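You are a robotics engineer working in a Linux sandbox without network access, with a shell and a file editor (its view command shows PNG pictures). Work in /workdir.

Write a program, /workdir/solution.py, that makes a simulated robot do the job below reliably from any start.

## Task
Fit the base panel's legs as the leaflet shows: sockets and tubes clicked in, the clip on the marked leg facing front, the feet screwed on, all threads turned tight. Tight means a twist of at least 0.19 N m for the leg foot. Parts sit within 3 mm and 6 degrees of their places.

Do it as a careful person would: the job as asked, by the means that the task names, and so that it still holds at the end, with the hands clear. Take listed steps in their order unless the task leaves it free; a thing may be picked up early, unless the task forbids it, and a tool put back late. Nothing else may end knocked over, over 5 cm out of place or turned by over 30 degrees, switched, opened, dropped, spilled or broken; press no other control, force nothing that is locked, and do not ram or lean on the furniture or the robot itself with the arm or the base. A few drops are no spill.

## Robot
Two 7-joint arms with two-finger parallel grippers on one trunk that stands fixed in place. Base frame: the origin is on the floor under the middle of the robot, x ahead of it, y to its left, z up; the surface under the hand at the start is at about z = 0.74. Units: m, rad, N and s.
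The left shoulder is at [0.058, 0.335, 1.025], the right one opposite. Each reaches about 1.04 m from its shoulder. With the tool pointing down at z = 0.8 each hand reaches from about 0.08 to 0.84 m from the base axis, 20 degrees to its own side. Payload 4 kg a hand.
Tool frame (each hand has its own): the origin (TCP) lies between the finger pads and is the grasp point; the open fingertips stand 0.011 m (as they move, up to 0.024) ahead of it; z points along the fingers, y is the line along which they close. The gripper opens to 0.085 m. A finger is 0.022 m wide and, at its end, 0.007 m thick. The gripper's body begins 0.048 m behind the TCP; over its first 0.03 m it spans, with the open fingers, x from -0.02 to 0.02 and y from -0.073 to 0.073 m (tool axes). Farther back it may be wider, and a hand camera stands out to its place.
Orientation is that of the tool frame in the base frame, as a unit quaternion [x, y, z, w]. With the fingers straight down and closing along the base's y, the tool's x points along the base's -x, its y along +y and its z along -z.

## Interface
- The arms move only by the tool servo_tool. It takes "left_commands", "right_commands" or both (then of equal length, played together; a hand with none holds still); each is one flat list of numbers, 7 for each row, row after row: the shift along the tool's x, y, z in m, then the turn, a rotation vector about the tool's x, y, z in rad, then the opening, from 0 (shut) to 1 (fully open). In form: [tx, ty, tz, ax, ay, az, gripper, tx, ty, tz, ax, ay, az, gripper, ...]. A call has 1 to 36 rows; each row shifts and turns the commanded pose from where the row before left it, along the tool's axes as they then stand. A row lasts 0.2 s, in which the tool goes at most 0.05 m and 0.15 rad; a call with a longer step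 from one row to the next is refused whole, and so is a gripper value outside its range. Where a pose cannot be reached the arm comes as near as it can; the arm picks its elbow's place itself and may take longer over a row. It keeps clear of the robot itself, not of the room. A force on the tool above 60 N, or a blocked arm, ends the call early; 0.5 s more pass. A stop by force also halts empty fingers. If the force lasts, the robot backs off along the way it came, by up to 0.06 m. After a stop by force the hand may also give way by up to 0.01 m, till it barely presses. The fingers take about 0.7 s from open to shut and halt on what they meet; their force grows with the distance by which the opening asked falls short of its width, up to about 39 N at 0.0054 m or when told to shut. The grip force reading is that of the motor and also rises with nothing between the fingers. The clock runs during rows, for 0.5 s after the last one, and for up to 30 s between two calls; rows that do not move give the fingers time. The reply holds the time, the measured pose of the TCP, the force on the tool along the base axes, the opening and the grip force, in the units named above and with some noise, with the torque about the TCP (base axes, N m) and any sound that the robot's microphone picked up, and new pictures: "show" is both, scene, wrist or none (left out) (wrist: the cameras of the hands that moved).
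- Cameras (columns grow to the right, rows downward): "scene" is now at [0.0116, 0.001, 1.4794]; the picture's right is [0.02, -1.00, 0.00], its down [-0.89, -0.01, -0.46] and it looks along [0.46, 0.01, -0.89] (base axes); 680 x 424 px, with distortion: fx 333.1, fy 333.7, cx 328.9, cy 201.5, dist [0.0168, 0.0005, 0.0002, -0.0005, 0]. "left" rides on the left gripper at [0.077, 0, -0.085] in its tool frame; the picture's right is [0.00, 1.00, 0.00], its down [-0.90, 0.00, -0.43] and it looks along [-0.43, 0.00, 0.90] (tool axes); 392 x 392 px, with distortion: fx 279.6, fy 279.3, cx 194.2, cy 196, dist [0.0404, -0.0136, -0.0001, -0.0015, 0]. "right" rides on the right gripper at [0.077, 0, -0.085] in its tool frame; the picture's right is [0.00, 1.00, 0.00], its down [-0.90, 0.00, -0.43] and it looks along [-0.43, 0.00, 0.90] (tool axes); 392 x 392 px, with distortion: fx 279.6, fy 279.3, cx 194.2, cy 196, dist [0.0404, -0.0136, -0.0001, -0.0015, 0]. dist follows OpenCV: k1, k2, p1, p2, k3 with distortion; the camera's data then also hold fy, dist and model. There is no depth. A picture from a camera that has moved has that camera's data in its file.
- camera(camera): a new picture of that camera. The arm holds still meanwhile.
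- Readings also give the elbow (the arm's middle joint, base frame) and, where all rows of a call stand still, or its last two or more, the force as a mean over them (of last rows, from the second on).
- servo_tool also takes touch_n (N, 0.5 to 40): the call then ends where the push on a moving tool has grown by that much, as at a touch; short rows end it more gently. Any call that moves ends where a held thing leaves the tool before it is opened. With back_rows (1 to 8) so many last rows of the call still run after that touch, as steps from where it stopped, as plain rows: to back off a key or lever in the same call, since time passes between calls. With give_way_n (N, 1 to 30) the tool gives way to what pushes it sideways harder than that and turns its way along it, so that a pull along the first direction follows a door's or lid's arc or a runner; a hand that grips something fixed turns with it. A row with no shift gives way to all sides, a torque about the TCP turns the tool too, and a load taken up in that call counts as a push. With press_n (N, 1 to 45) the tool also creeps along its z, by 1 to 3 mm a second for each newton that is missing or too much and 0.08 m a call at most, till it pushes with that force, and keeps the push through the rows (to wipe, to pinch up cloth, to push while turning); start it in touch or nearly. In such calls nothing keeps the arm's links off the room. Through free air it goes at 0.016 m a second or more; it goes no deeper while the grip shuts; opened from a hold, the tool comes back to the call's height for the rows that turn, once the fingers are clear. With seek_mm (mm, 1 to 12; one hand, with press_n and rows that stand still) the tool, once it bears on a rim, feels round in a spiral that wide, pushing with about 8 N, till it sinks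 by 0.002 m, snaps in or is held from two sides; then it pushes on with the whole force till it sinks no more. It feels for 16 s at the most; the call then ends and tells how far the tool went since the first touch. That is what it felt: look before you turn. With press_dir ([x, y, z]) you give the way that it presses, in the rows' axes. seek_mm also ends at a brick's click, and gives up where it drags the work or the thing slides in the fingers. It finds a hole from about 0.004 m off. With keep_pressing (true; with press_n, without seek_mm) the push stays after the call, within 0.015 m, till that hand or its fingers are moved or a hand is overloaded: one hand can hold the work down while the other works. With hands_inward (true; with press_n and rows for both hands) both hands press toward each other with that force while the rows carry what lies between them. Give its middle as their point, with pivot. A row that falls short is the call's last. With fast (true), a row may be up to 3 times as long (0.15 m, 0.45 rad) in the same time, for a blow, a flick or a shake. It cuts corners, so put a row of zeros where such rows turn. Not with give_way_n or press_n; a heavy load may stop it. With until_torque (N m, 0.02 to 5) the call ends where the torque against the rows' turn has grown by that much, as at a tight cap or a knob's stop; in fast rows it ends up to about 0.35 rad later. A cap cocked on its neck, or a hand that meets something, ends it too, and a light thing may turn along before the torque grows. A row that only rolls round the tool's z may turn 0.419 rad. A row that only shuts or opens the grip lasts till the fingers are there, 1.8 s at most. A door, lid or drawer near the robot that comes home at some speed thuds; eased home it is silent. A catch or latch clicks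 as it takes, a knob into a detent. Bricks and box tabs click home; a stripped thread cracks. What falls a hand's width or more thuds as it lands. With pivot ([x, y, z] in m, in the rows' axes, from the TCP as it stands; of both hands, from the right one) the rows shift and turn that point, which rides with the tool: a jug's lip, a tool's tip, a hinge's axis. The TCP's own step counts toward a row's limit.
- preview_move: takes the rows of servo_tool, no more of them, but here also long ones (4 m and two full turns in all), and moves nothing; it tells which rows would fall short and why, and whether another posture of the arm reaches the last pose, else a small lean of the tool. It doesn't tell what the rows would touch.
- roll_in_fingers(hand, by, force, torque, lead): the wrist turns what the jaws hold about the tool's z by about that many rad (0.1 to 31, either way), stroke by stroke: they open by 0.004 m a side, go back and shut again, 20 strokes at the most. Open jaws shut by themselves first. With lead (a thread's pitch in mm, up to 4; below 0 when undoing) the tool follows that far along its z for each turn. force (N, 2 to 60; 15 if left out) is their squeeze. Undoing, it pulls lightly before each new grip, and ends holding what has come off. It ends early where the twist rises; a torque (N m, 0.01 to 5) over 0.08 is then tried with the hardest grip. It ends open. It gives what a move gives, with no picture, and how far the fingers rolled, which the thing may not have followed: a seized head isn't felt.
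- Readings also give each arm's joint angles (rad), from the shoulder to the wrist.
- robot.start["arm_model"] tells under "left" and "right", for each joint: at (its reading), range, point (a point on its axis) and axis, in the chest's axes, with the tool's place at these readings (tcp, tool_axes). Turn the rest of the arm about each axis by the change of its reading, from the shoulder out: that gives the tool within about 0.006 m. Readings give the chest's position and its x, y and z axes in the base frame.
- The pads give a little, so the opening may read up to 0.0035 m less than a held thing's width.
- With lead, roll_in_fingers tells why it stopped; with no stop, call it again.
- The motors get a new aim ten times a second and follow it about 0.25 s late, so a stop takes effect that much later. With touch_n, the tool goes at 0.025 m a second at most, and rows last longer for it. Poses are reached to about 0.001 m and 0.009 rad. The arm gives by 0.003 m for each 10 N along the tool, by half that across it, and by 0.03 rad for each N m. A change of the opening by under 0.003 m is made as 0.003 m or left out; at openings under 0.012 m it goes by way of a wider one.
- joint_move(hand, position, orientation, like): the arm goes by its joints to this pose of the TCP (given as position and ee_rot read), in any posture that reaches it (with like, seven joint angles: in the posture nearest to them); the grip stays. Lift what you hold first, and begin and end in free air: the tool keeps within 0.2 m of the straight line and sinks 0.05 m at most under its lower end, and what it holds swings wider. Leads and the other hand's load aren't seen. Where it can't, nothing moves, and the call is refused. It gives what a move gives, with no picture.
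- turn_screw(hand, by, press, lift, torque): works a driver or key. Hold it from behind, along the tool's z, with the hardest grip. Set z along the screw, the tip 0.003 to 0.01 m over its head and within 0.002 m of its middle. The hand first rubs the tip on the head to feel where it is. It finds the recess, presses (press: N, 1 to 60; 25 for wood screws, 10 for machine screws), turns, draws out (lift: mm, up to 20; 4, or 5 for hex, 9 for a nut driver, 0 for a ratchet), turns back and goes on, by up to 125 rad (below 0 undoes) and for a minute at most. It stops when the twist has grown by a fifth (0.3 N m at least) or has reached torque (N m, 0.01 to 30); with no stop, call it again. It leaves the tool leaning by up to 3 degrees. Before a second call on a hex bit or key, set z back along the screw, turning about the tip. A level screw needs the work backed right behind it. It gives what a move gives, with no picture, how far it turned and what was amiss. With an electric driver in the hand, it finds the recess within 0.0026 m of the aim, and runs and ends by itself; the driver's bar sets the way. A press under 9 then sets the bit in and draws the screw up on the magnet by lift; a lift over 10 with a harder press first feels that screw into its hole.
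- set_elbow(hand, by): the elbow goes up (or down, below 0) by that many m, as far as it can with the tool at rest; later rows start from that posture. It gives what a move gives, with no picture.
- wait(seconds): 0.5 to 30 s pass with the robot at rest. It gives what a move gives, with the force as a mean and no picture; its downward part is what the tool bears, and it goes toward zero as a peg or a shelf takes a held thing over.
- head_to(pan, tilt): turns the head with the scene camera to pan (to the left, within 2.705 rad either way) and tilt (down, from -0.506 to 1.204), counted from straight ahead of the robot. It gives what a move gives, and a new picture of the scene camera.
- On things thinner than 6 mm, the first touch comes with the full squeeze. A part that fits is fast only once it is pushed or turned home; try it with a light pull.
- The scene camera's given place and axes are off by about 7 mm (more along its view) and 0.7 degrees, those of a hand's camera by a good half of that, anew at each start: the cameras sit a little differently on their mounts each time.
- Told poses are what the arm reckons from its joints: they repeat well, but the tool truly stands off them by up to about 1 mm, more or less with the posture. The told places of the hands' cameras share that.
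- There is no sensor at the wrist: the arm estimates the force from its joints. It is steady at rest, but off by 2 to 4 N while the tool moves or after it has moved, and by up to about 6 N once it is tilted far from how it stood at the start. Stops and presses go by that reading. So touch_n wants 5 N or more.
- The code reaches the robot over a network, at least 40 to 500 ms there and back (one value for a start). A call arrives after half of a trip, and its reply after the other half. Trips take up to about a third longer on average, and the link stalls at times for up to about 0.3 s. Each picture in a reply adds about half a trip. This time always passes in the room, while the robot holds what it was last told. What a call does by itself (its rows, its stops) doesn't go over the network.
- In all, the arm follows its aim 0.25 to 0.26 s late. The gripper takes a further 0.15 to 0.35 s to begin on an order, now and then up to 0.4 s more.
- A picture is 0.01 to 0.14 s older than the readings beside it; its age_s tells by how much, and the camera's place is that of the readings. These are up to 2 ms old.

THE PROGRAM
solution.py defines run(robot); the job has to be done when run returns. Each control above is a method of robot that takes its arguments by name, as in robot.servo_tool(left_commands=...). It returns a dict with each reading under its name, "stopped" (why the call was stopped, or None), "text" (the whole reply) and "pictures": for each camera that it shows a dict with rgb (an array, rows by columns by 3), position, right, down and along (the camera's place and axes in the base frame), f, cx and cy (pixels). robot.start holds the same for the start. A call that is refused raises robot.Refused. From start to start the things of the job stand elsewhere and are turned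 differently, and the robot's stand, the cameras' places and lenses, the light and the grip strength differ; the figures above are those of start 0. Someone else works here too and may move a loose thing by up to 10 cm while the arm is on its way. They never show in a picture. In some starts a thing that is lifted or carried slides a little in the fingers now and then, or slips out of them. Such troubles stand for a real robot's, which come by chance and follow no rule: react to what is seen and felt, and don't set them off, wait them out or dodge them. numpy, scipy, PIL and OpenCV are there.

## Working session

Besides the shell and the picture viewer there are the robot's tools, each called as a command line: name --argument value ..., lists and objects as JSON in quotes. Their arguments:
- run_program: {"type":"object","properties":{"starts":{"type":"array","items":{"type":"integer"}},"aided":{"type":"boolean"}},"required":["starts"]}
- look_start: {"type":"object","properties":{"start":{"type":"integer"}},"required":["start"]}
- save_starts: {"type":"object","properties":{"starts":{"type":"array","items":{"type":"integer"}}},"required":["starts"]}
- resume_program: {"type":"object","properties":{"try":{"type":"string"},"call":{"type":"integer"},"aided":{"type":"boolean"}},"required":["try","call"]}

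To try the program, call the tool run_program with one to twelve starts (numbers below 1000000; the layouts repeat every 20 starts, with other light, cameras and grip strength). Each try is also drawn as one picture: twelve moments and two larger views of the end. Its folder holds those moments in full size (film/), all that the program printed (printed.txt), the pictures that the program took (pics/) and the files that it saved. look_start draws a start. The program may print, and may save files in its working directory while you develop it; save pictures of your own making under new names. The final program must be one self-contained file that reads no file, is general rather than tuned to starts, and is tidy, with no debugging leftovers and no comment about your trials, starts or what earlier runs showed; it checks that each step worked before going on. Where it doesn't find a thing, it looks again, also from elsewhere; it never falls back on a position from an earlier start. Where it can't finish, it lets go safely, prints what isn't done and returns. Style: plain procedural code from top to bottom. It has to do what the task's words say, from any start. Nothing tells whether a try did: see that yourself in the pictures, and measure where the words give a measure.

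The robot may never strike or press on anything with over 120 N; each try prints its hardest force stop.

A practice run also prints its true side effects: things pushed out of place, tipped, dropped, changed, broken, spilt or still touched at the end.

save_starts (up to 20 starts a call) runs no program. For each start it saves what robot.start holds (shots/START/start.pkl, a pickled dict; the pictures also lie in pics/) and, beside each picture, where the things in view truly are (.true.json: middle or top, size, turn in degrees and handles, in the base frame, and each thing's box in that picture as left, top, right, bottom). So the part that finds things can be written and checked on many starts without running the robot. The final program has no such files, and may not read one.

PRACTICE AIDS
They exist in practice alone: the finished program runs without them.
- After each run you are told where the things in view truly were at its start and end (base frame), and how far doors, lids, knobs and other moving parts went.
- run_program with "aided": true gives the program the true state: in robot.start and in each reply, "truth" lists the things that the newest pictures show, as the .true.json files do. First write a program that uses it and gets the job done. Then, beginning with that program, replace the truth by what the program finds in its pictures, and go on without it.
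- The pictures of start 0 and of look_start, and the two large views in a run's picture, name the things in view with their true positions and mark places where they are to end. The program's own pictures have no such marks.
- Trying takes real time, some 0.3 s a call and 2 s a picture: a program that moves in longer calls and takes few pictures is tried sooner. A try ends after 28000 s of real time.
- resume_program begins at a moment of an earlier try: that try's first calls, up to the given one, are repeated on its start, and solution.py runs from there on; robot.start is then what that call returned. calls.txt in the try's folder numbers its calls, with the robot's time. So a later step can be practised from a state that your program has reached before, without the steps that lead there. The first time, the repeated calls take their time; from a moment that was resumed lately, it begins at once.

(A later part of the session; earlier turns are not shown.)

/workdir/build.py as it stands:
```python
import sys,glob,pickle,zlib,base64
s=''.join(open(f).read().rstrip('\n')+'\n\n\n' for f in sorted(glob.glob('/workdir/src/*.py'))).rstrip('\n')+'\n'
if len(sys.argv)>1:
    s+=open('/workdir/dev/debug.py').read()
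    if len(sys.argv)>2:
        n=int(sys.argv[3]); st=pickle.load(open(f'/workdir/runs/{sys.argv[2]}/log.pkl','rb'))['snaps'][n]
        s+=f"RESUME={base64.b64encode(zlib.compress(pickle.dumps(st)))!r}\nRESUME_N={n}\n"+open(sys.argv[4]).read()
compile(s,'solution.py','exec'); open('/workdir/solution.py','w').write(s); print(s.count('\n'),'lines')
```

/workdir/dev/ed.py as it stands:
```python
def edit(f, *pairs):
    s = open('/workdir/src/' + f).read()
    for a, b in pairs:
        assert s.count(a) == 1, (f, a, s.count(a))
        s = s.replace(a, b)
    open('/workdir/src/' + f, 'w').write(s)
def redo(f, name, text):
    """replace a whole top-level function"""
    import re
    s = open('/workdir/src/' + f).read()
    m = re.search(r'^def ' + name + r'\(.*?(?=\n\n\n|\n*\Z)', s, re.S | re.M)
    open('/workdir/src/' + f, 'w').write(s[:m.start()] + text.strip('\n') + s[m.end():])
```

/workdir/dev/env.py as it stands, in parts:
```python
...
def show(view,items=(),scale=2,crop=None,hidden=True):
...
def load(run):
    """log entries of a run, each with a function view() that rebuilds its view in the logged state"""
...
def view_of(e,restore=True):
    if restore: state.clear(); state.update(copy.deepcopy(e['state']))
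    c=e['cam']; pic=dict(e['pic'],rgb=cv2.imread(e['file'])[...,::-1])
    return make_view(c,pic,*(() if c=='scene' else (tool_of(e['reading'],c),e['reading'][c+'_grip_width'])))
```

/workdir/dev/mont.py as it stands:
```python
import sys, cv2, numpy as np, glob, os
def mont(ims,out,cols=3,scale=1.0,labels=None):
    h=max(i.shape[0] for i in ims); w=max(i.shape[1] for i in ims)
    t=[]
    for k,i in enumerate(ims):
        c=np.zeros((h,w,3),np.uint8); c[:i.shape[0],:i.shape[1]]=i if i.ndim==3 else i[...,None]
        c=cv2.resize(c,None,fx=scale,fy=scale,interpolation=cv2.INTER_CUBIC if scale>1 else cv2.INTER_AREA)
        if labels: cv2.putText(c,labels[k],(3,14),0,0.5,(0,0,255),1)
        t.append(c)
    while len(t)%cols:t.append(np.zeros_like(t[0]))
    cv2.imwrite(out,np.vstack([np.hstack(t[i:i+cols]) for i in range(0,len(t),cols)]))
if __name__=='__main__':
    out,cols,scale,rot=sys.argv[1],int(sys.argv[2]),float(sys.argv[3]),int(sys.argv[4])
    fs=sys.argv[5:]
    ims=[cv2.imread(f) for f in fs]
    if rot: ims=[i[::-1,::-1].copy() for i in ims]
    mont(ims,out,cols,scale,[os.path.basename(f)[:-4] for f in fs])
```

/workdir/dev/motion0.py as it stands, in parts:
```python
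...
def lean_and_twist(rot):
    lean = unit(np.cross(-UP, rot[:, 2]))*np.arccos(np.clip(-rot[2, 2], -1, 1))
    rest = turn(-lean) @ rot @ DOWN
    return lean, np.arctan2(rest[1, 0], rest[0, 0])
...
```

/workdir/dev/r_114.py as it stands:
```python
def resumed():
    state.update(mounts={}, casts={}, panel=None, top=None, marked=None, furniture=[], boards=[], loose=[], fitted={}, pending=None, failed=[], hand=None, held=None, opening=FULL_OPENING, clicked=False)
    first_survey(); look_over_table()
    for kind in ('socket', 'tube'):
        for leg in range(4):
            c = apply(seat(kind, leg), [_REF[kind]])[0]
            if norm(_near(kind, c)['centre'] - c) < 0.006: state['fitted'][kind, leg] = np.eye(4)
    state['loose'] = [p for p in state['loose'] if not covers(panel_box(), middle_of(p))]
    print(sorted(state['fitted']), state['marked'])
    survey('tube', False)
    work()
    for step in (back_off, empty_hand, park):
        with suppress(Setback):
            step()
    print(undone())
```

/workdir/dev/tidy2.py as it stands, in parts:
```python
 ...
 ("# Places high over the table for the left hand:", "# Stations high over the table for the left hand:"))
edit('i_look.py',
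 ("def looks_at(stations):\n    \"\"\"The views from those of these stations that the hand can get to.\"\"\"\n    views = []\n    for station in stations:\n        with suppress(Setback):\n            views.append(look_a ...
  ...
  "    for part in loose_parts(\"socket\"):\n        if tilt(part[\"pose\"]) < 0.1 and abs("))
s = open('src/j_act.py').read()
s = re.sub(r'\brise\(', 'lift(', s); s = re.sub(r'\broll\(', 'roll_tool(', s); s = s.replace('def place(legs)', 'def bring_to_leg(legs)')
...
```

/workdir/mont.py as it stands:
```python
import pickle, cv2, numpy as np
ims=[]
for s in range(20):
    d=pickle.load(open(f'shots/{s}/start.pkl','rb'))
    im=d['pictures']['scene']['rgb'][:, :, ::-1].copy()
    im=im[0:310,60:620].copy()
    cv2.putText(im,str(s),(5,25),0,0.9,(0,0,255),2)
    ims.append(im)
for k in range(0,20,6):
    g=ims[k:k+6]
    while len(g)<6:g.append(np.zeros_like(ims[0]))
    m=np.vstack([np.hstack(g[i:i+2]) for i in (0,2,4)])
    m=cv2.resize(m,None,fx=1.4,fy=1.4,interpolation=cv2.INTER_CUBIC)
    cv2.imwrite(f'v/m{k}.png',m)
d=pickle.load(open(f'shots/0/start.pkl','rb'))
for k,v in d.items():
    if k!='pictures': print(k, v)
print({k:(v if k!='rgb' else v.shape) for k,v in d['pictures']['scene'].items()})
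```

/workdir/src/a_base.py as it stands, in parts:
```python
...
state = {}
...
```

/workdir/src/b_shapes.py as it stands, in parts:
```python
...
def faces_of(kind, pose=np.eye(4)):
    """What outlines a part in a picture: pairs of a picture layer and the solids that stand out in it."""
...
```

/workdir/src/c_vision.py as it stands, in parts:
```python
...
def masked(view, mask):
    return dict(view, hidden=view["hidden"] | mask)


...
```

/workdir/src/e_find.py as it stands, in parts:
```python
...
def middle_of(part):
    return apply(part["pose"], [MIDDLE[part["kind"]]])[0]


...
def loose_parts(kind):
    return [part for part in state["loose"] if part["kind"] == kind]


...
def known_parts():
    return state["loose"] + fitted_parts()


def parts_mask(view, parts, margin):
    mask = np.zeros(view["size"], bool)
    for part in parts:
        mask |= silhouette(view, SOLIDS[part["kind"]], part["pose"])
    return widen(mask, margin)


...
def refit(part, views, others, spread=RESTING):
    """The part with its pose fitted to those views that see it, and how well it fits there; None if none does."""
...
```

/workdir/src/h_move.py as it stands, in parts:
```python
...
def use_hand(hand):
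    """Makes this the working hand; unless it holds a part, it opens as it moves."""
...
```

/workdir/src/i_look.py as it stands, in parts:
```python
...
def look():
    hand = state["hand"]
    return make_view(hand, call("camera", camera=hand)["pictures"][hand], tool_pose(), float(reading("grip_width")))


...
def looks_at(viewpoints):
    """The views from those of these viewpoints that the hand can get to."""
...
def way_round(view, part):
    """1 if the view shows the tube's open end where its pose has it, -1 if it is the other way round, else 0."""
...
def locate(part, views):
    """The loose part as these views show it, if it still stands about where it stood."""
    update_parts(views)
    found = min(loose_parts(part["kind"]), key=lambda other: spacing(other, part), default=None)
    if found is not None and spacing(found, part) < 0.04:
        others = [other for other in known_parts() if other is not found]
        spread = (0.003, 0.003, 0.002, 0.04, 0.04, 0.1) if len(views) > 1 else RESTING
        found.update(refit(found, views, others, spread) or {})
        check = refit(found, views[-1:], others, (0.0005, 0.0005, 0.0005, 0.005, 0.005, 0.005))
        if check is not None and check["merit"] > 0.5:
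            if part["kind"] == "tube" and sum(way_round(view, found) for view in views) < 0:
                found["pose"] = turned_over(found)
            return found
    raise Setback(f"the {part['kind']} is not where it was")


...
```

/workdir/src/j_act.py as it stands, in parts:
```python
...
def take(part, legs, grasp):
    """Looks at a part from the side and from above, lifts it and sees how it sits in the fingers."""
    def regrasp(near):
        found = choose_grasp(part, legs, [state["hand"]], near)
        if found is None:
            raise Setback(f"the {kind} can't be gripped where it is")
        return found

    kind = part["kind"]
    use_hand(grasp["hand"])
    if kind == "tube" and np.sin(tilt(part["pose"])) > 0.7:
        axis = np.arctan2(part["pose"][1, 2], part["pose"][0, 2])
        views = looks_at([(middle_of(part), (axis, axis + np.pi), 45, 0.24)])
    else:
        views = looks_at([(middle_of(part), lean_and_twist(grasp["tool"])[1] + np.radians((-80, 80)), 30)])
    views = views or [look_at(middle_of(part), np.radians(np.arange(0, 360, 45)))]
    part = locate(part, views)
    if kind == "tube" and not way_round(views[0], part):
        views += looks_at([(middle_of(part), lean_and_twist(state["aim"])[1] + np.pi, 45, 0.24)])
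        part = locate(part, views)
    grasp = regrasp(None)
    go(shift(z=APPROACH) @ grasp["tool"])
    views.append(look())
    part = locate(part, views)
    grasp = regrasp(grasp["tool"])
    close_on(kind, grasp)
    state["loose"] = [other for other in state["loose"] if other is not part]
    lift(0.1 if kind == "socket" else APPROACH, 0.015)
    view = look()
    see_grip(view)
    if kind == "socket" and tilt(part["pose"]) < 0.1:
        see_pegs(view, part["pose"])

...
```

```bash
cd /workdir; grep -v "^ *[0-9]* *[0-9.]*    \|panel d\|  seat\| seat \|hover" runs/042_start114/trace.txt | cut -c1-170 | head -130
```

```text
  64  870.7 calibrate 9 0.63 [ 0.4069 -0.0809  0.7583]
  67  890.0 survey
  68  890.0 standing tube 1 scene None true z 0.79 yaw -11.0
  68  890.0 standing tube 2 scene None true z 0.795 yaw -122.0
  68  890.0 standing tube 3 scene None true z 0.79 yaw -11.0
  78  922.4 examine tube [0.361 0.064 0.774] [('tube', np.float64(0.88), 'err [-0.4  0.2  0.2] tilt 62.2/62')] true (array([0.363, 0.06 , 0.795]), 62)
  78  922.4 surveyed tube [([0.566, -0.308, 0.791], np.float64(0.94), 0), ([0.499, -0.307, 0.791], np.float64(0.77), 0), ([0.363, 0.06, 0.795], np.float64(0.88), 62)] tru
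  78  922.4 ===== tube loose ttcffft cpu 29
  78  922.4 take left [0.3626 0.0602 0.7952] tilt 62 leg 1 cost 1.5
  80  933.9 locate 1 merit 0.58 err [ -0.8   1.3 -20. ] tilt 90.0/62 n 7
  81  941.3 go calls 1 q [-0.01   1.351 -1.511  1.363  0.845  1.735  1.885] model [0.57 0.03 1.41 2.58]
  82  941.3 locate 2 merit 0.55 err [ -0.8   1.9 -19.2] tilt 91.3/62 n 7
  87  949.4 grip slant 31 lean 60 w 0.0323 f 41.6 [-0.7123  0.2643  0.541 ]
  89  951.2 see_grip d [ 15.6   0.5 -34.4] [-0.1 23.8  0.2] err [-0.3 -0.1  2.1] tilt 115.6/62
  89  951.2 set_in 2 150
  92  962.3 see_grip d [-0.  -0.8 -5. ] [ 0.   2.9 -0.5] err [ 0.5 -0.4 -0.6] tilt 2.9/177
  96  969.5 set_in -> True h 7.9
  96  969.5 make_fast
  98  972.3 grip_standing
 100  978.9 standing tube 2 left z 0.4 yaw 0.0 true z 0.813 yaw -38.0
 106  996.5 grip slant 42 lean 138 w 0.0328 f 42.9 [0.5571 0.1134 0.5246]
 108  998.3 see_grip d [ 0.4  1.9 13.1] [ 0.1  1.4 -2.7] err [-0.1 -0.7 11. ] tilt 177.7/179
 108  998.3 put_down
 113 1011.2 !! grip_standing the tube stood upside down in its socket
 113 1011.2 !! make_fast the tube stood upside down in its socket
 113 1011.2 back_off
 114 1012.6 survey
 117 1019.4 standing tube 1 scene None true z 0.79 yaw -11.0
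 117 1019.4 standing tube 2 scene None true z 0.813 yaw 104.0
 117 1019.4 standing tube 3 scene None true z 0.79 yaw -11.0
 127 1052.6 examine tube [0.666 0.425 0.756] [('tube', np.float64(0.77), 'err [-0.4 -0.1 -0.4] tilt 89.9/90')] true (array([0.669, 0.427, 0.757]), 90)
 127 1052.6 surveyed tube [([0.566, -0.308, 0.791], np.float64(0.94), 0), ([0.499, -0.307, 0.791], np.float64(0.73), 0), ([0.669, 0.427, 0.757], np.float64(0.77), 90)] tr
 127 1052.6 ===== tube loose ttcfffft cpu 53
 127 1052.6 take left [0.6686 0.4269 0.7566] tilt 90 leg 2 cost 3.0
 129 1063.4 locate 1 merit 0.98 err [-0.4 -0.1 -0.2] tilt 89.9/90 n 8
 131 1067.7 locate 2 merit 0.95 err [-0.6 -0.5 -0.6] tilt 89.7/90 n 8
 136 1074.9 grip slant 60 lean 30 w 0.0328 f 43.1 [ 0.1603 -0.4645  0.8165]
 138 1076.7 see_grip d [ 0.1  0.3 -0. ] [-0.  -0.3  0.4] err [-0.1 -0.3 -0.6] tilt 89.4/90
 138 1076.7 set_in 2 135
 140 1082.0 see_grip d [-0.7  0.  -0.3] [ 0.  -0.4  0.2] err [-0.3 -0.1 -0.3] tilt 0.5/1
 143 1088.7 set_in -> True h 2.1
 143 1088.7 make_fast
 145 1091.3 grip_standing
 147 1096.3 standing tube 2 left z 1.8 yaw 0.0 true z 0.814 yaw -50.0
 152 1103.7 grip slant 0 lean 0 w 0.0328 f 42.5 [0.457  0.9636 1.0149]
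 152 1103.7 click_home
 158 1114.3 ===== tube loose ttcffff cpu 61
 158 1114.3 take left [ 0.4989 -0.307   0.7906] tilt 0 leg 1 cost 0.4
 160 1125.8 locate 1 merit 0.99 err [0.4 0.  0.2] tilt 0.2/0 n 7
 162 1129.2 locate 2 merit 0.98 err [-0.2  0.2  0.5] tilt 0.4/0 n 7
 167 1137.3 grip slant 24 lean 24 w 0.0328 f 42.2 [ 0.2327 -0.3754 -0.1789]
 169 1139.1 see_grip d [-0.3 -0.7  0.4] [ 0.  -0.2 -1.3] err [ 0.1  0.7 -0.3] tilt 0.8/0
 169 1139.1 set_in 3 180
 171 1144.0 see_grip d [ 1.6  0.3 -3.9] [-0.   2.3  0.6] err [-1.   0.  -3.1] tilt 2.2/1
 174 1150.5 set_in -> True h 4.2
 174 1150.5 make_fast
 176 1153.1 grip_standing
 178 1157.8 standing tube 3 left z 2.8 yaw 0.0 true z 0.814 yaw 73.0
 183 1165.1 grip slant 0 lean 0 w 0.0328 f 43.2 [ 0.9145 -0.2786 -0.3851]
 183 1165.1 click_home
 188 1173.1 ===== tube loose tcffff cpu 68
 188 1173.1 take right [ 0.566  -0.308   0.7906] tilt 0 leg 1 cost 0.6
 193 1188.1 locate 1 merit 0.96 err [-0.   0.2  1.1] tilt 0.2/0 n 6
 195 1196.2 locate 2 merit 0.95 err [ 0.1 -0.5  0.7] tilt 0.2/0 n 6
 200 1205.3 grip slant 0 lean 0 w 0.0328 f 42.9 [-0.4027 -0.2917  0.0639]
 202 1207.1 see_grip d [1.1 0.4 0.2] [-0.  -0.3 -0.4] err [ 0.6  0.  -0.8] tilt 0.1/0
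 202 1207.1 set_in 1 210
 204 1212.4 see_grip d [-0.8 -0.1  0. ] [ 0.1 -1.2 -0.2] err [ 1.  -0.3 -0.6] tilt 1.2/0
 207 1219.0 set_in -> True h 1.9
 207 1219.0 make_fast
 207 1219.0 click_home
 212 1227.0 ===== clip loose cffff cpu 74
 212 1227.0 take left [0.6048 0.3375 0.7509] tilt 0 leg 2 cost 1.0
 217 1240.2 locate 1 merit 0.94 err [-0.2 -0.7  1. ] tilt 0.3/0 yaw -0.3 n 5
 219 1245.2 locate 2 merit 0.91 err [-0.7 -0.4  0. ] tilt 0.4/0 yaw -0.4 n 5
 224 1253.3 grip slant 18 lean 18 w 0.0603 f 42.1 [-0.43    0.2218  0.0839]
 226 1255.1 see_grip d [-1.1  0.7  1. ] [-0.3 -1.   0.1] err [-1.1 -0.1  1. ] tilt 1.5/0 yaw -0.4
 226 1255.1 set_in 2 0
 229 1264.5 see_grip d [-0.9  0.2  0.3] [-0.1  0.2  0.2] err [-0.7  0.1  1.3] tilt 0.4/2 yaw -0.4
 232 1273.3 set_in -> True h 15.2
 232 1273.3 make_fast
 237 1279.8 standing clip 2 left z 1.5 yaw -4.2 true z 0.797 yaw -4.0
 237 1279.8 !! make_fast the clip is not home
 237 1279.8 back_off
 238 1281.6 survey
 241 1292.4 surveyed clip [] true []
 241 1292.4 make_fast
 241 1292.4 grip_standing
 245 1305.2 standing clip 2 left z -0.7 yaw -4.7 true z 0.797 yaw -4.0
 250 1313.2 grip slant 42 lean 42 w 0.0603 f 42.6 [-0.1721 -0.2055  0.7444]
 255 1320.2 standing clip 2 left z 1.4 yaw 0.1 true z 0.797 yaw 0.0
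 255 1320.2 ===== foot loose ffff cpu 78
 267 1360.2 examine foot [ 0.512 -0.385  0.77 ] [('foot', np.float64(0.9), 'err [-0.5 -0.2 -0.3] tilt 0.2/0')] true (array([ 0.513, -0.386,  0.764]), 0)
 267 1360.2 take right [ 0.2957 -0.5255  0.7602] tilt 67 leg 0 cost 1.0
 269 1369.0 locate 1 merit 0.86 err [ 0.   0.1 -0.4] tilt 66.4/67 n 3
 270 1374.8 go calls 1 q [-1.653  1.1   -1.052  1.716  0.344  1.292  2.049] model [0.48 0.14 1.23 2.57]
 271 1374.8 locate 2 merit 0.89 err [ 0.2 -0.1 -0.2] tilt 66.2/67 n 4
 276 1382.5 grip slant 42 lean 24 w 0.0568 f 42.9 [ 0.6588 -0.1812  0.2891]
 278 1384.3 see_grip d [ 0.3  0.2 -0.6] [ 0.   0.3 -0.2] err [ 0.3 -0.8 -0.5] tilt 66.3/67
 278 1384.3 set_in 0 210
 280 1390.0 see_grip d [ 0.   0.1 -0.1] [ 0.  -0.1 -0.3] err [-0.2  0.1 -0.6] tilt 0.3/0
 283 1396.5 set_in -> True h 16.4
 283 1396.5 make_fast
 285 1399.3 grip_standing
 287 1403.5 standing foot 0 right z 16.1 yaw 0.0 true z 0.881 yaw 2.0
 292 1411.1 grip slant 0 lean 0 w 0.0568 f 42.5 [0.2504 0.5951 0.3149]
 292 1411.1 screw_home
 320 1529.5   off screw_home/feels_tight 1 [-0.1 -0.  -0. ] [-0.002 -0.    -0.021] q0 [ 0.374  0.897 -0.728  1.187  0.581  1.258 -0.815] q [ 0.374  0.895 -0.726  1.187  0
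 320 1529.5 feels_tight True idle 0.06 M 0.79 {('clip', 2): np.float64(2.2)}
 321 1530.9   off let_go/set_grip 1 [ 0.  -0.1 -0.1] [0.002 0.002 0.028] q0 [ 0.374  0.895 -0.726  1.187  0.581  1.258 -0.815] q [ 0.375  0.894 -0.721  1.187  0.576  1.25
 323 1532.5 standing foot 0 right z -0.0 yaw 0.0 true z 0.865 yaw 2.0
 323 1532.5 ===== foot loose fff cpu 87
 327 1547.9 go calls 2 q [-0.19  -0.073 -0.176  2.442  0.035  0.702  2.606] model [ 0.27 -0.38  0.77  2.1 ]
 332 1557.1 examine foot [ 0.305 -0.361  0.773] [('foot', np.float64(0.92), 'err [0.2 0.  0.1] tilt 0.1/0')] true (array([ 0.305, -0.361,  0.767]), 0)
 332 1557.1 take right [ 0.5124 -0.3864  0.7693] tilt 0 leg 1 cost 0.0
 334 1565.9 locate 1 merit 0.91 err [-0.2 -0.6 -0. ] tilt 0.1/0 n 3
 336 1572.0 locate 2 merit 0.95 err [-0.2 -0.3  0.1] tilt 0.4/0 n 3
 341 1580.4 grip slant 0 lean 0 w 0.0568 f 42.9 [ 0.1547 -0.3803  0.4867]
 343 1582.2 see_grip d [ 1.3 -0.1 -0.9] [ 0.4  0.4 -0.1] err [ 0.9  0.1 -0.6] tilt 0.6/1
 343 1582.2 set_in 1 210
 345 1586.3 see_grip d [-2.6 -0.4  5.7] [ 0.3  0.3 -0.4] err [-1.7  0.3  4.8] tilt 0.3/1
 348 1593.3 set_in -> True h 11.1
 348 1593.3 make_fast
 348 1593.3 screw_home
 354 1613.3   off let_go/set_grip 1 [0.9 0.  0.6] [-0.02   0.004 -0.001] q0 [-0.061  0.524 -0.468  1.726  0.297  0.956 -1.974] q [-0.056  0.536 -0.464  1.709  0.297  0.98
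 375 1704.5   off screw_home/roll_tool 10 [-0.1 -0.4  2.9] [ 0.012  0.    -0.007] q0 [-0.251  0.623 -0.766  1.74   0.513  0.981 -1.649] q [-0.475  1.117 -1.552  1.716  1.
 380 1721.0 feels_tight True idle 0.06 M 0.86 {('clip', 2): np.float64(2.2), ('foot', 1): np.float64(0.0)}
 383 1723.8 standing foot 1 right z 0.1 yaw 0.0 true z 0.865 yaw -84.0
 383 1723.8 ===== foot loose ff cpu 97
 383 1723.8 take right [ 0.5199 -0.5298  0.7699] tilt 0 leg 2 cost 0.0
```

```bash
cd /workdir/dev; python ../build.py >/dev/null; cat > t_l.py <<'E'
from env import *
L=load('042_start114'); ims=[]
E=[e for e in L if e['n'] in (80,82)]; p0=None
for e in E:
    v=view_of(e); p=min(loose_parts('tube'),key=lambda p:norm(middle_of(p)-(.363,.06,.79))); p0=p0 or copy.deepcopy(p)
    others=[o for o in known_parts() if o is not p]
    r=refit(p0,[v],others); print(e['n'],r and (r['merit'],r['edges']))
    ims.append(show(masked(v,parts_mask(v,others,1)),[(faces_of('tube'),p0['pose'])],2))
cv2.imwrite('../v/l114.png',np.hstack(ims))
E
OPENBLAS_NUM_THREADS=1 python t_l.py; grep -v "^ *[0-9]* *[0-9.]*    \|panel d\|  seat\| seat \|hover" ../runs/042_start114/trace.txt | cut -c1-200 | sed -n 131,175p
```

```text
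80 (np.float64(0.4948422561109284), np.float64(41.07190725720706))
82 (np.float64(0.9684266893320518), np.float64(88.12682872921671))
 385 1729.1 locate 1 merit 0.95 err [ 0.1 -0.4  0.1] tilt 0.1/0 n 2
 387 1732.5 locate 2 merit 0.96 err [ 0.4 -0.4  0.3] tilt 0.9/0 n 2
 392 1741.0 grip slant 1 lean 0 w 0.0575 f 42.9 [ 0.287  -0.805   0.0675]
 394 1742.8 see_grip d [ 0.5  0.6 -0.6] [ 0.3  0.1 -0.1] err [ 1.1  0.1 -0.3] tilt 0.8/0
 394 1742.8 set_in 2 210
 395 1744.9 !! play the foot has slipped out of the fingers
 395 1744.9 !! go the foot has slipped out of the fingers
 395 1744.9 !! set_in the foot has slipped out of the fingers
 395 1744.9 !! fit_next the foot has slipped out of the fingers
 395 1744.9 back_off
 397 1748.1 survey
 398 1751.9 go calls 1 q [-0.92   0.721 -1.794  1.597  0.707  1.696  1.077] model [ 0.51 -0.21  1.43  1.63]
 400 1756.1 standing foot 2 scene None true z 0.865 yaw 3.0
 400 1756.1 standing foot 3 scene None true z 0.767 yaw 11.0
 410 1785.5 examine foot [ 0.477 -0.459  0.762] [('foot', np.float64(0.9), 'err [-0.7 -0.2 -0.1] tilt 66.1/66')] true (array([ 0.474, -0.459,  0.759]), 66)
 414 1803.2 go calls 2 q [-0.328 -0.023 -0.272  2.431  0.049  0.667  2.637] model [ 0.27 -0.41  0.73  2.13]
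 419 1812.4 examine foot [ 0.314 -0.371  0.765] [('foot', np.float64(0.9), 'err [0.2 0.  0. ] tilt 0.1/0')] true (array([ 0.305, -0.361,  0.767]), 0)
 419 1812.4 surveyed foot [([0.478, -0.461, 0.761], np.float64(0.88), 66), ([0.305, -0.361, 0.773], np.float64(0.9), 0)] true [([0.305, -0.361, 0.767], 0), ([0.474, -0.459, 0.759], 66)]
 419 1812.4 ===== foot loose ff cpu 109
 419 1812.4 take right [ 0.4782 -0.4614  0.761 ] tilt 66 leg 2 cost 1.2
 421 1821.0 locate 1 merit 0.87 err [-0.7 -0.3 -0.1] tilt 66.0/66 n 2
 423 1826.3 locate 2 merit 0.83 err [-0.3 -0.2 -0.2] tilt 65.9/66 n 1
 428 1834.5 grip slant 42 lean 24 w 0.0575 f 42.4 [-0.1556  0.3708  0.4465]
 430 1836.2 see_grip d [ 0.1  0.6 -0. ] [-0.1  0.  -1.9] err [0.1 0.2 0.3] tilt 65.9/66
 430 1836.2 set_in 2 0
 433 1844.3 go calls 3 q [-0.056  0.45  -0.881  1.936  0.079  0.606  0.712] model [0.42 0.06 0.6  0.82]
 434 1844.3 see_grip d [-0.1 -0.8 -0.2] [0.1 0.2 1.4] err [ 0.  -0.2 -0.2] tilt 0.8/1
 437 1850.8 set_in -> True h 16.3
 437 1850.8 make_fast
 439 1853.6 grip_standing
 441 1857.5 standing foot 2 right z 16.2 yaw 0.0 true z 0.881 yaw 76.0
 446 1865.1 grip slant 0 lean 0 w 0.0575 f 42.7 [ 0.1415 -0.5757  0.5149]
 446 1865.1 screw_home
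 474 1987.1   off screw_home/roll_tool 9 [ 0.2 -0.7  4.2] [-0.003  0.005 -0.004] q0 [ 0.415  0.747 -0.937  1.642  0.665  1.101 -1.436] q [ 0.267  1.18  -1.592  1.648  1.176  1.555  1.532] model [ 0.5 
 478 1993.7   off screw_home/feels_tight 1 [ 0. -0.  0.] [ 0.002  0.002 -0.02 ] q0 [ 0.269  1.159 -1.567  1.646  1.159  1.531  1.431] q [ 0.269  1.159 -1.566  1.646  1.159  1.531  1.429] model [ 0.5  
 478 1993.7 feels_tight True idle 0.05 M 0.83 {('clip', 2): np.float64(2.2)}
 479 1994.8   off let_go/set_grip 1 [-0.  -0.   0.1] [-0.002 -0.     0.026] q0 [ 0.269  1.159 -1.566  1.646  1.159  1.531  1.429] q [ 0.269  1.155 -1.562  1.646  1.155  1.527  1.405] model [ 0.5  -0.3
 481 1996.5 standing foot 2 right z -0.2 yaw 0.0 true z 0.865 yaw 76.0
 481 1996.5 ===== foot loose  cpu 114
 481 1996.5 !! fit_next no foot is in sight and in reach
 481 1996.5 back_off
 482 1998.2 survey
 483 2002.2 go calls 1 q [-0.881  0.789 -1.864  1.595  0.768  1.763  1.007] model [ 0.51 -0.21  1.43  1.63]
 485 2006.6 standing foot 3 scene None true z 0.767 yaw 11.0
 490 2027.2 go calls 2 q [-0.621 -0.075 -0.578  2.429 -0.007  0.702  2.663] model [ 0.27 -0.38  0.77  2.09]
```

View /workdir/v/l114.png

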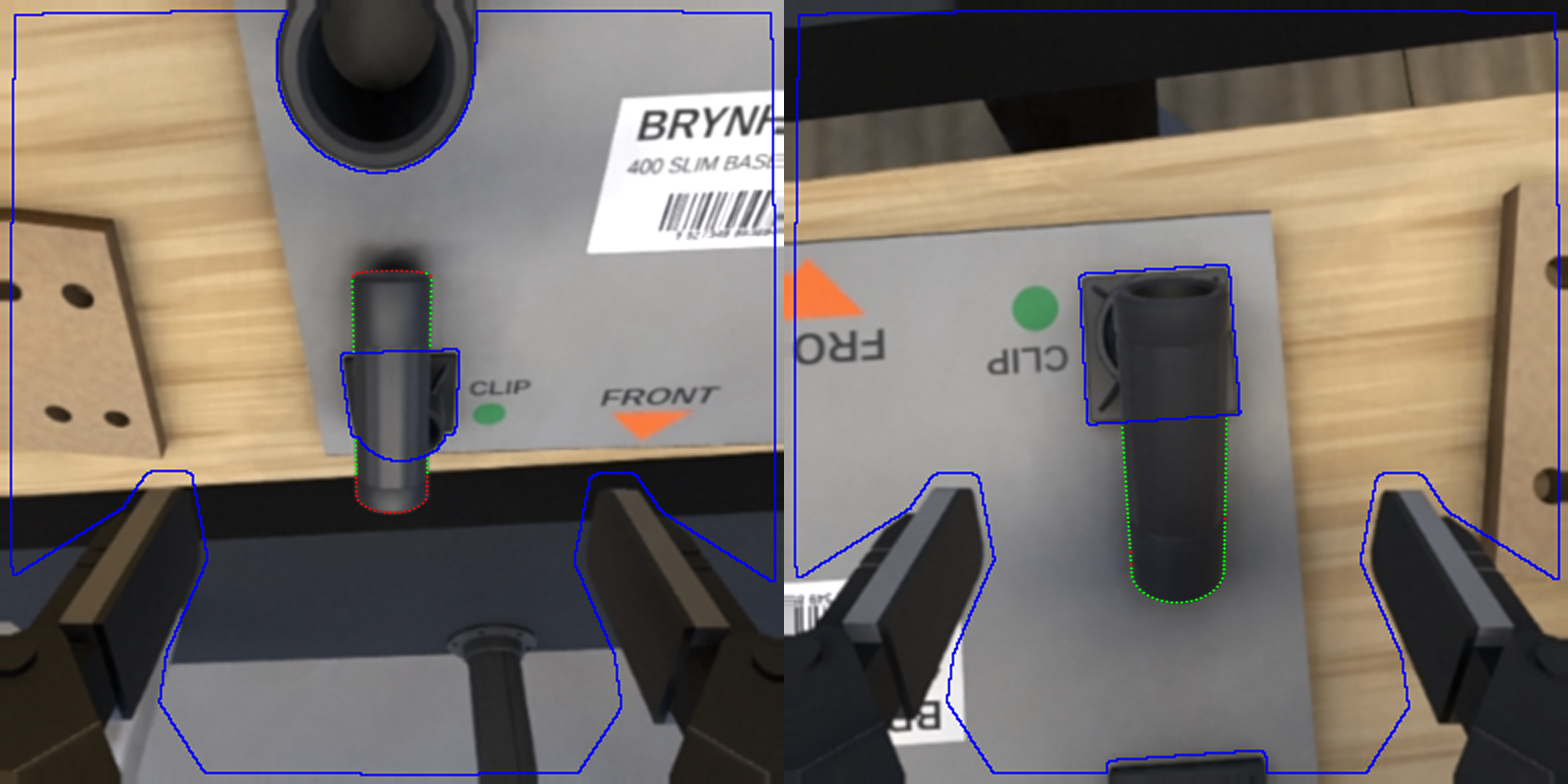

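```bash
cd /workdir/dev; python - <<'E'
from ed import *
edit('i_look.py',('''        found.update(refit(found, views, others, spread) or {})
''','''        found.update(refit(found, views, others, spread) or {})
        former = refit(dict(found, pose=part["pose"]), views, others, spread)
        if former is not None and former["merit"] > found["merit"] + 0.1:
            found.update(former)
'''))
edit('j_act.py',('''    kind = part["kind"]
    use_hand(grasp["hand"])
    if kind == "tube" and np.sin''','''    kind, known = part["kind"], dict(part)
    use_hand(grasp["hand"])
    if kind == "tube" and np.sin'''),
('''    part = locate(part, views)
    if kind == "tube" and not way_round(views[0], part):
        views += looks_at([(middle_of(part), lean_and_twist(state["aim"])[1] + np.pi, 45, 0.24)])
        part = locate(part, views)
''','''    bearing = lean_and_twist(state["aim"])[1]
    first = refit(part, views, [other for other in known_parts() if other is not part])
    if first is None or first["merit"] < 0.7:
        views += looks_at([(middle_of(part), bearing + np.radians((-90, 90)), 30)])
    part = locate(known, views)
    if kind == "tube" and not way_round(views[0], part):
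        views += looks_at([(middle_of(part), bearing + np.pi, 45, 0.24)])
        part = locate(known, views)
'''),
('''    views.append(look())
    part = locate(part, views)
''','''    views.append(look())
    part = locate(known, views)
'''))
E
cd ..; sed -i 's/^    work()$/    for _ in range(6):\n        try:\n            if not any(tilt(p["pose"]) > .3 for p in loose_parts("tube")): break\n            state["loose"] = [p for p in state["loose"] if p["kind"] != "tube" or middle_of(p)[1] > -0.2]\n            fit_next("tube")\n            if state["pending"]: make_fast(*state["pending"])\n        except Setback as e:\n            print(e); back_off(); survey("tube", False); empty_hand()/' dev/r_114.py; cat dev/r_114.py | tail -16; python build.py d 035_start63 34 dev/r_114.py
```

```text
            if norm(_near(kind, c)['centre'] - c) < 0.006: state['fitted'][kind, leg] = np.eye(4)
    state['loose'] = [p for p in state['loose'] if not covers(panel_box(), middle_of(p))]
    print(sorted(state['fitted']), state['marked'])
    survey('tube', False)
    for _ in range(6):
        try:
            if not any(tilt(p["pose"]) > .3 for p in loose_parts("tube")): break
            state["loose"] = [p for p in state["loose"] if p["kind"] != "tube" or middle_of(p)[1] > -0.2]
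            fit_next("tube")
            if state["pending"]: make_fast(*state["pending"])
        except Setback as e:
            print(e); back_off(); survey("tube", False); empty_hand()
    for step in (back_off, empty_hand, park):
        with suppress(Setback):
            step()
    print(undone())
2156 lines
```

resume_program --try "036_start114" --call 339 --aided true

```text
start 114: the program ran to its end; ended at 1434 s after 219 calls; force stops 0; side effects: none; picture: runs/043_start114/film.png
truly, at the start (base frame, m): unit base panel middle [0.406, -0.08, 0.749], turned -93.0 degrees; leg clip middle [0.606, 0.335, 0.751], turned 42.0 degrees; leg socket middle [0.337, 0.32, 0.761], turned -103.0 degrees; leg tube middle [0.642, 0.163, 0.756], turned -95.0 degrees; leg foot middle [0.305, -0.361, 0.767], turned -82.0 degrees; leg socket middle [0.317, 0.238, 0.761], turned -103.0 degrees; leg tube middle [0.566, -0.308, 0.79], turned -99.0 degrees; leg foot middle [0.297, -0.519, 0.759], turned -144.0 degrees; leg socket middle [0.419, 0.301, 0.761], turned -103.0 degrees; leg tube middle [0.585, 0.202, 0.79], turned -80.0 degrees; leg foot middle [0.513, -0.386, 0.764], turned -111.0 degrees; leg socket middle [0.4, 0.218, 0.761], turned -103.0 degrees; leg tube middle [0.499, -0.308, 0.79], turned -104.0 degrees; leg foot middle [0.52, -0.529, 0.764], turned 158.0 degrees; leaflet middle [0.726, -0.194, 0.873], turned -93.0 degrees; socket board middle [0.368, 0.269, 0.746], turned -103.0 degrees
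truly, at the end (base frame, m): unit base panel middle [0.407, -0.081, 0.749], turned -93.0 degrees; leg clip middle [0.606, 0.335, 0.751], turned 42.0 degrees; leg socket middle [0.49, -0.221, 0.767], turned -93.0 degrees; leg tube middle [0.504, 0.049, 0.813], turned 11.0 degrees; leg foot middle [0.305, -0.361, 0.767], turned -82.0 degrees; leg socket middle [0.31, -0.211, 0.767], turned -93.0 degrees; leg tube middle [0.566, -0.308, 0.79], turned -99.0 degrees; leg foot middle [0.297, -0.519, 0.759], turned -144.0 degrees; leg socket middle [0.504, 0.049, 0.767], turned -93.0 degrees; leg tube middle [0.325, 0.059, 0.813], turned 108.0 degrees; leg foot middle [0.513, -0.386, 0.764], turned -111.0 degrees; leg socket middle [0.325, 0.059, 0.767], turned 87.0 degrees; leg tube middle [0.499, -0.308, 0.79], turned -104.0 degrees; leg foot middle [0.52, -0.529, 0.764], turned 158.0 degrees; foot board middle [0.353, -0.397, 0.752], turned -82.0 degrees
[('socket', 0), ('socket', 1), ('socket', 2), ('socket', 3), ('tube', 0)] 2
the tube has slipped out of the fingers
the fingers have met something on their way to the tube
the fingers have met something on their way to the tube
no tube is in sight and in reach
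['tube', 'tube', 'clip', 'foot', 'foot', 'foot', 'foot']
fitted 6 t 1434.4 calls 253
```

resume_program --try "036_start114" --call 385 --aided true

```text
start 114: the program ran to its end; ended at 1135 s after 82 calls; force stops 0; side effects: none; picture: runs/044_start114/film.png
truly, at the start (base frame, m): unit base panel middle [0.406, -0.08, 0.749], turned -93.0 degrees; leg clip middle [0.606, 0.335, 0.751], turned 42.0 degrees; leg socket middle [0.337, 0.32, 0.761], turned -103.0 degrees; leg tube middle [0.642, 0.163, 0.756], turned -95.0 degrees; leg foot middle [0.305, -0.361, 0.767], turned -82.0 degrees; leg socket middle [0.317, 0.238, 0.761], turned -103.0 degrees; leg tube middle [0.566, -0.308, 0.79], turned -99.0 degrees; leg foot middle [0.297, -0.519, 0.759], turned -144.0 degrees; leg socket middle [0.419, 0.301, 0.761], turned -103.0 degrees; leg tube middle [0.585, 0.202, 0.79], turned -80.0 degrees; leg foot middle [0.513, -0.386, 0.764], turned -111.0 degrees; leg socket middle [0.4, 0.218, 0.761], turned -103.0 degrees; leg tube middle [0.499, -0.308, 0.79], turned -104.0 degrees; leg foot middle [0.52, -0.529, 0.764], turned 158.0 degrees; leaflet middle [0.726, -0.194, 0.873], turned -93.0 degrees; socket board middle [0.368, 0.269, 0.746], turned -103.0 degrees
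truly, at the end (base frame, m): unit base panel middle [0.407, -0.081, 0.749], turned -93.0 degrees; leg clip middle [0.606, 0.335, 0.751], turned 42.0 degrees; leg socket middle [0.49, -0.221, 0.767], turned -93.0 degrees; leg tube middle [0.504, 0.049, 0.813], turned 11.0 degrees; leg foot middle [0.305, -0.361, 0.767], turned -82.0 degrees; leg socket middle [0.31, -0.211, 0.767], turned -93.0 degrees; leg tube middle [0.566, -0.308, 0.79], turned -99.0 degrees; leg foot middle [0.297, -0.519, 0.759], turned -144.0 degrees; leg socket middle [0.504, 0.049, 0.767], turned -93.0 degrees; leg tube middle [0.31, -0.211, 0.813], turned 27.0 degrees; leg foot middle [0.513, -0.386, 0.764], turned -111.0 degrees; leg socket middle [0.325, 0.059, 0.767], turned 87.0 degrees; leg tube middle [0.499, -0.308, 0.79], turned -104.0 degrees; leg foot middle [0.52, -0.529, 0.764], turned 158.0 degrees; foot board middle [0.353, -0.397, 0.752], turned -82.0 degrees
[('socket', 0), ('socket', 1), ('socket', 2), ('socket', 3), ('tube', 0)] 2
['tube', 'tube', 'clip', 'foot', 'foot', 'foot', 'foot']
fitted 6 t 1135.0 calls 116
```

```bash
cd /workdir; python build.py >/dev/null; for r in 043 044; do grep -v "^ *[0-9]* *[0-9.]*    \|panel d\| seat \|hover\|standing tube . scene\|back_off\|survey$" runs/${r}_start114/trace.txt | sed 's/np.float64//g' | cut -c1-190 | head -60; echo; done; grep "close_on" runs/043_start114/trace.txt | cut -c1-260
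```

```text
  64  870.5 calibrate 9 0.63 [ 0.4068 -0.0809  0.7582]
  78  926.7 examine tube [0.361 0.064 0.774] [('tube', (0.87), 'err [-0.4  0.2 -0.3] tilt 117.7/62')] true (array([0.363, 0.06 , 0.795]), 62)
  78  926.7 surveyed tube [([0.566, -0.308, 0.791], (0.94), 0), ([0.498, -0.306, 0.791], (0.8), 0), ([0.363, 0.06, 0.795], (0.87), 118)] true [([0.566, -0.308, 0.79], 0), ([0.363, 0.06, 0.79
  78  926.7 ===== tube loose cffft cpu 33
  78  926.7 take left [0.3626 0.0602 0.7947] tilt 118 leg None cost 5.6
  82  946.0 locate 2 merit 0.77 err [-0.6  0.6 -0. ] tilt 117.7/62 n 5
  84  951.1 locate 3 merit 0.81 err [-0.5  0.4  0.4] tilt 62.2/62 n 5
  86  954.1 locate 4 merit 0.83 err [-0.9  0.3  0.9] tilt 62.1/62 n 5
  91  962.6 grip slant 32 lean 30 w 0.0328 f 42.9 [ 0.4268 -0.3279  0.3075]
  93  964.4 see_grip d [ 0.7 -0.1 -0. ] [-0.   0.  -0.3] err [ 0.6 -0.1 -0.6] tilt 62.1/62
  93  964.4 set_in 1 285
  94  969.9 !! play the tube has slipped out of the fingers
  94  969.9 !! go the tube has slipped out of the fingers
  94  969.9 !! set_in the tube has slipped out of the fingers
  94  969.9 !! fit_next the tube has slipped out of the fingers
  97  977.7 go calls 1 q [-0.85   0.855 -1.936  1.593  0.815  1.827  0.934] model [0.51 0.21 1.43 1.63]
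 109 1014.1 examine tube [ 0.463 -0.057  0.774] [('tube', (0.87), 'err [ 0.3 -0.  -0.9] tilt 89.8/90')] true (array([ 0.463, -0.058,  0.775]), 90)
 118 1040.0 examine tube [ 0.498 -0.307  0.79 ] [('tube', (0.93), 'err [ 0.4 -0.2  1.1] tilt 0.1/0'), ('tube', (0.94), 'err [-0.1 -0.4  0.1] tilt 180.0/0')] true (array([ 0.499, -0.308,  0.7
 118 1040.0 surveyed tube [([0.566, -0.308, 0.791], (0.93), 0), ([0.463, -0.058, 0.774], (0.87), 90), ([0.499, -0.308, 0.79], (0.94), 180)] true [([0.566, -0.308, 0.79], 0), ([0.463, -0.058,
 118 1040.0 ===== tube loose tcffff cpu 55
 118 1040.0 take left [ 0.4633 -0.058   0.7741] tilt 90 leg 2 cost 3.8
 123 1059.3 locate 1 merit 0.92 err [ 0.3  0.9 -1.3] tilt 89.9/90 n 5
 124 1068.2 go calls 1 q [ 0.012  1.025 -1.058  1.449  0.541  0.963  1.035] model [ 0.55 -0.16  0.89  1.55]
 125 1068.2 locate 2 merit 0.83 err [ 0.3  0.8 -1. ] tilt 89.3/90 n 5
 129 1081.3 !! close_on the fingers have met something on their way to the tube
 129 1081.3 !! take the fingers have met something on their way to the tube
 129 1081.3 !! fit_next the fingers have met something on their way to the tube
 143 1121.7 examine tube [ 0.463 -0.057  0.774] [('tube', (0.87), 'err [ 0.4  0.1 -0.8] tilt 89.7/90')] true (array([ 0.463, -0.058,  0.775]), 90)
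 152 1147.3 examine tube [ 0.498 -0.307  0.79 ] [('tube', (0.94), 'err [ 0.6 -0.2  1. ] tilt 0.1/0'), ('tube', (0.95), 'err [ 0.1 -0.5  0. ] tilt 0.0/0')] true (array([ 0.499, -0.308,  0.79 
 152 1147.3 surveyed tube [([0.567, -0.308, 0.791], (0.94), 0), ([0.463, -0.058, 0.774], (0.87), 90), ([0.499, -0.308, 0.79], (0.95), 0)] true [([0.566, -0.308, 0.79], 0), ([0.463, -0.058, 0
 152 1147.3 ===== tube loose tcffff cpu 81
 152 1147.3 take left [ 0.4634 -0.0579  0.7742] tilt 90 leg 2 cost 3.8
 157 1166.9 locate 1 merit 0.92 err [ 0.5  1.  -1.3] tilt 90.2/90 n 5
 158 1175.8 go calls 1 q [ 0.01   1.028 -1.058  1.447  0.536  0.963  1.04 ] model [ 0.55 -0.16  0.89  1.56]
 159 1175.8 locate 2 merit 0.85 err [ 0.5  0.9 -0.8] tilt 89.3/90 n 5
 163 1189.2 !! close_on the fingers have met something on their way to the tube
 163 1189.2 !! take the fingers have met something on their way to the tube
 163 1189.2 !! fit_next the fingers have met something on their way to the tube
 177 1230.5 examine tube [ 0.498 -0.307  0.79 ] [('tube', (0.93), 'err [ 0.7 -0.2  0.9] tilt 0.1/0'), ('tube', (0.95), 'err [ 0.1 -0.5 -0. ] tilt 180.0/0')] true (array([ 0.499, -0.308,  0.7
 177 1230.5 surveyed tube [([0.567, -0.308, 0.791], (0.93), 0), ([0.463, -0.057, 0.774], (0.9), 89), ([0.499, -0.308, 0.79], (0.95), 180)] true [([0.566, -0.308, 0.79], 0), ([0.463, -0.058, 
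 177 1230.5 ===== tube loose tcffff cpu 103
 177 1230.5 take left [ 0.463  -0.0571  0.7741] tilt 89 leg None cost 5.2
 182 1251.9 locate 1 merit 0.91 err [ 0.8  1.4 -1.8] tilt 89.3/90 n 5
 184 1259.2 locate 2 merit 0.81 err [ 0.4  0.6 -0.6] tilt 90.0/90 n 5
 189 1274.4 grip slant 0 lean 90 w 0.0328 f 42.7 [0.1705 0.6778 0.3999]
 191 1276.2 see_grip d [ 0.3  0.  -2.2] [0.  1.  0.2] err [-0.  -0.6 -1.5] tilt 91.0/90
 191 1276.2 put_down
 196 1289.7 ===== tube loose fffft cpu 120
 205 1311.9 examine tube [0.64  0.18  0.756] [('tube', (0.91), 'err [ 0.  -0.4 -0.6] tilt 90.0/90')] true (array([0.639, 0.18 , 0.757]), 90)
 205 1311.9 take left [0.639  0.1796 0.7564] tilt 90 leg 2 cost 3.0
 207 1325.1 locate 1 merit 0.97 err [ 0.2 -0.4 -0.5] tilt 89.9/90 n 6
 209 1333.9 locate 2 merit 0.94 err [ 0.3 -0.4 -0.4] tilt 90.0/90 n 6
 214 1342.5 grip slant 30 lean 60 w 0.0328 f 42.9 [-0.5027  0.4919  0.5248]
 216 1344.3 see_grip d [ 0.7  0.4 -0.9] [-0.1  0.4  0.1] err [ 0.3 -0.5 -1.5] tilt 90.1/90
 216 1344.3 set_in 2 135
 217 1349.4 go calls 1 q [-0.476  1.241 -1.288  1.705  0.148  1.168  1.702] model [ 0.49 -0.57  1.33  2.43]
 218 1349.4 see_grip d [ 0.   0.1 -0.6] [-0.  -0.4  0.1] err [ 0.2 -0.1 -1.7] tilt 0.5/0
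 219 1352.1 go calls 1 q [-0.456  1.351 -1.203  1.71   0.225  1.101  1.763] model [ 0.49 -0.56  1.24  2.53]
 221 1356.0 set_in -> True h 2.7
 221 1356.0 make_fast

  64 1004.2 calibrate 9 0.63 [ 0.4069 -0.0809  0.7583]
  78 1052.6 examine tube [0.361 0.064 0.774] [('tube', (0.87), 'err [-0.4  0.2  0.1] tilt 62.3/62')] true (array([0.363, 0.06 , 0.795]), 62)
  78 1052.6 surveyed tube [([0.566, -0.308, 0.791], (0.94), 0), ([0.498, -0.307, 0.791], (0.77), 0), ([0.363, 0.06, 0.795], (0.87), 62)] true [([0.566, -0.308, 0.79], 0), ([0.363, 0.06, 0.79
  78 1052.6 ===== tube loose cffft cpu 24
  78 1052.6 take left [0.3626 0.0602 0.7951] tilt 62 leg 1 cost 1.5
  82 1064.8 locate 2 merit 0.76 err [-0.9  0.5 -0.1] tilt 62.2/62 n 5
  84 1069.7 locate 3 merit 0.80 err [-0.8  0.4  0.3] tilt 62.2/62 n 5
  86 1076.9 locate 4 merit 0.80 err [-0.8  0.4  0.3] tilt 62.2/62 n 5
  91 1085.1 grip slant 26 lean 36 w 0.0328 f 42.4 [-0.3317  0.2775  0.3458]
  93 1086.9 see_grip d [ 0.3 -0.1  0.2] [-0.  -0.9  0.2] err [ 0.4 -0.4 -1.8] tilt 61.2/62
  93 1086.9 set_in 3 315
  95 1093.2 see_grip d [2.6 0.1 0.1] [-0.   1.1  0.1] err [ 2.1  0.3 -0.6] tilt 1.1/1
  98 1099.7 set_in -> True h 0.1
  98 1099.7 make_fast
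 100 1102.3 grip_standing
 102 1106.8 standing tube 3 left z 2.3 yaw 0.0 true z 0.814 yaw 120.0
 107 1114.4 grip slant 0 lean 0 w 0.0328 f 42.6 [ 0.1038 -0.1003 -0.5531]
 107 1114.4 click_home
 116 1135.0 end [('socket', 0), ('socket', 1), ('socket', 2), ('socket', 3), ('tube', 0), ('tube', 3)] cpu 29

  90  960.9    close_on/slide {'touch_n': 8} p [0.348  0.0615 0.8059] F [-2.6  1.1  2.3] M [ 0.07 -0.16  0.06] w 0.0472 j7 0.518 []
 129 1081.3    close_on/slide {'touch_n': 8} p [ 0.4657 -0.0539  0.8009] F [-2.5 -0.8  2. ] M [ 0.29 -0.33  0.03] w 0.0472 j7 1.098 ["stopped in row 6 (left hand): the force on the tool changed by as much as was asked; the commanded pose now lies on the row's 
 129 1081.3 !! close_on the fingers have met something on their way to the tube
 163 1189.2    close_on/slide {'touch_n': 8} p [ 0.4657 -0.0534  0.8018] F [-2.1 -1.6  1.1] M [ 0.01 -0.33 -0.1 ] w 0.0472 j7 1.103 ["stopped in row 7 (left hand): the force on the tool changed by as much as was asked; the commanded pose now lies on the row's 
 163 1189.2 !! close_on the fingers have met something on their way to the tube
 188 1273.2    close_on/slide {'touch_n': 8} p [ 0.4701 -0.0444  0.7909] F [-2.6  0.6  1.5] M [-0.13 -0.43  0.08] w 0.0472 j7 0.775 []
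 213 1340.6    close_on/slide {'touch_n': 8} p [0.6358 0.1748 0.7707] F [-0.9 -0.3  1. ] M [ 0.28  0.07 -0.14] w 0.0472 j7 0.881 []
 229 1369.1    close_on/slide {'touch_n': 8} p [0.3241 0.0586 0.8332] F [-1.7  0.1  1.5] M [-0.05 -0.15 -0.12] w 0.0472 j7 0.944 []
```

```bash
cd /workdir; tail -3 runs/036_start114/calls.txt; sed -n 430,436p runs/043_start114/calls.txt; head -3 runs/043_start114/calls.txt; cat > dev/probe2.py <<'E'
def run(robot):
    print(robot.start['text'][:420])
    for c in ('left','scene'): robot.camera(camera=c)
E
cp dev/probe2.py solution.py
```

```text
596 1501.0 s servo_tool
597 1503.6 s joint_move
598 1503.7 s camera
430 1068.3 s camera
431 1077.3 s servo_tool
432 1078.5 s servo_tool
433 1079.5 s servo_tool
434 1081.3 s servo_tool
435 1082.7 s servo_tool
436 1087.0 s servo_tool
1 1.6 s servo_tool
2 5.6 s joint_move
3 7.2 s servo_tool
```

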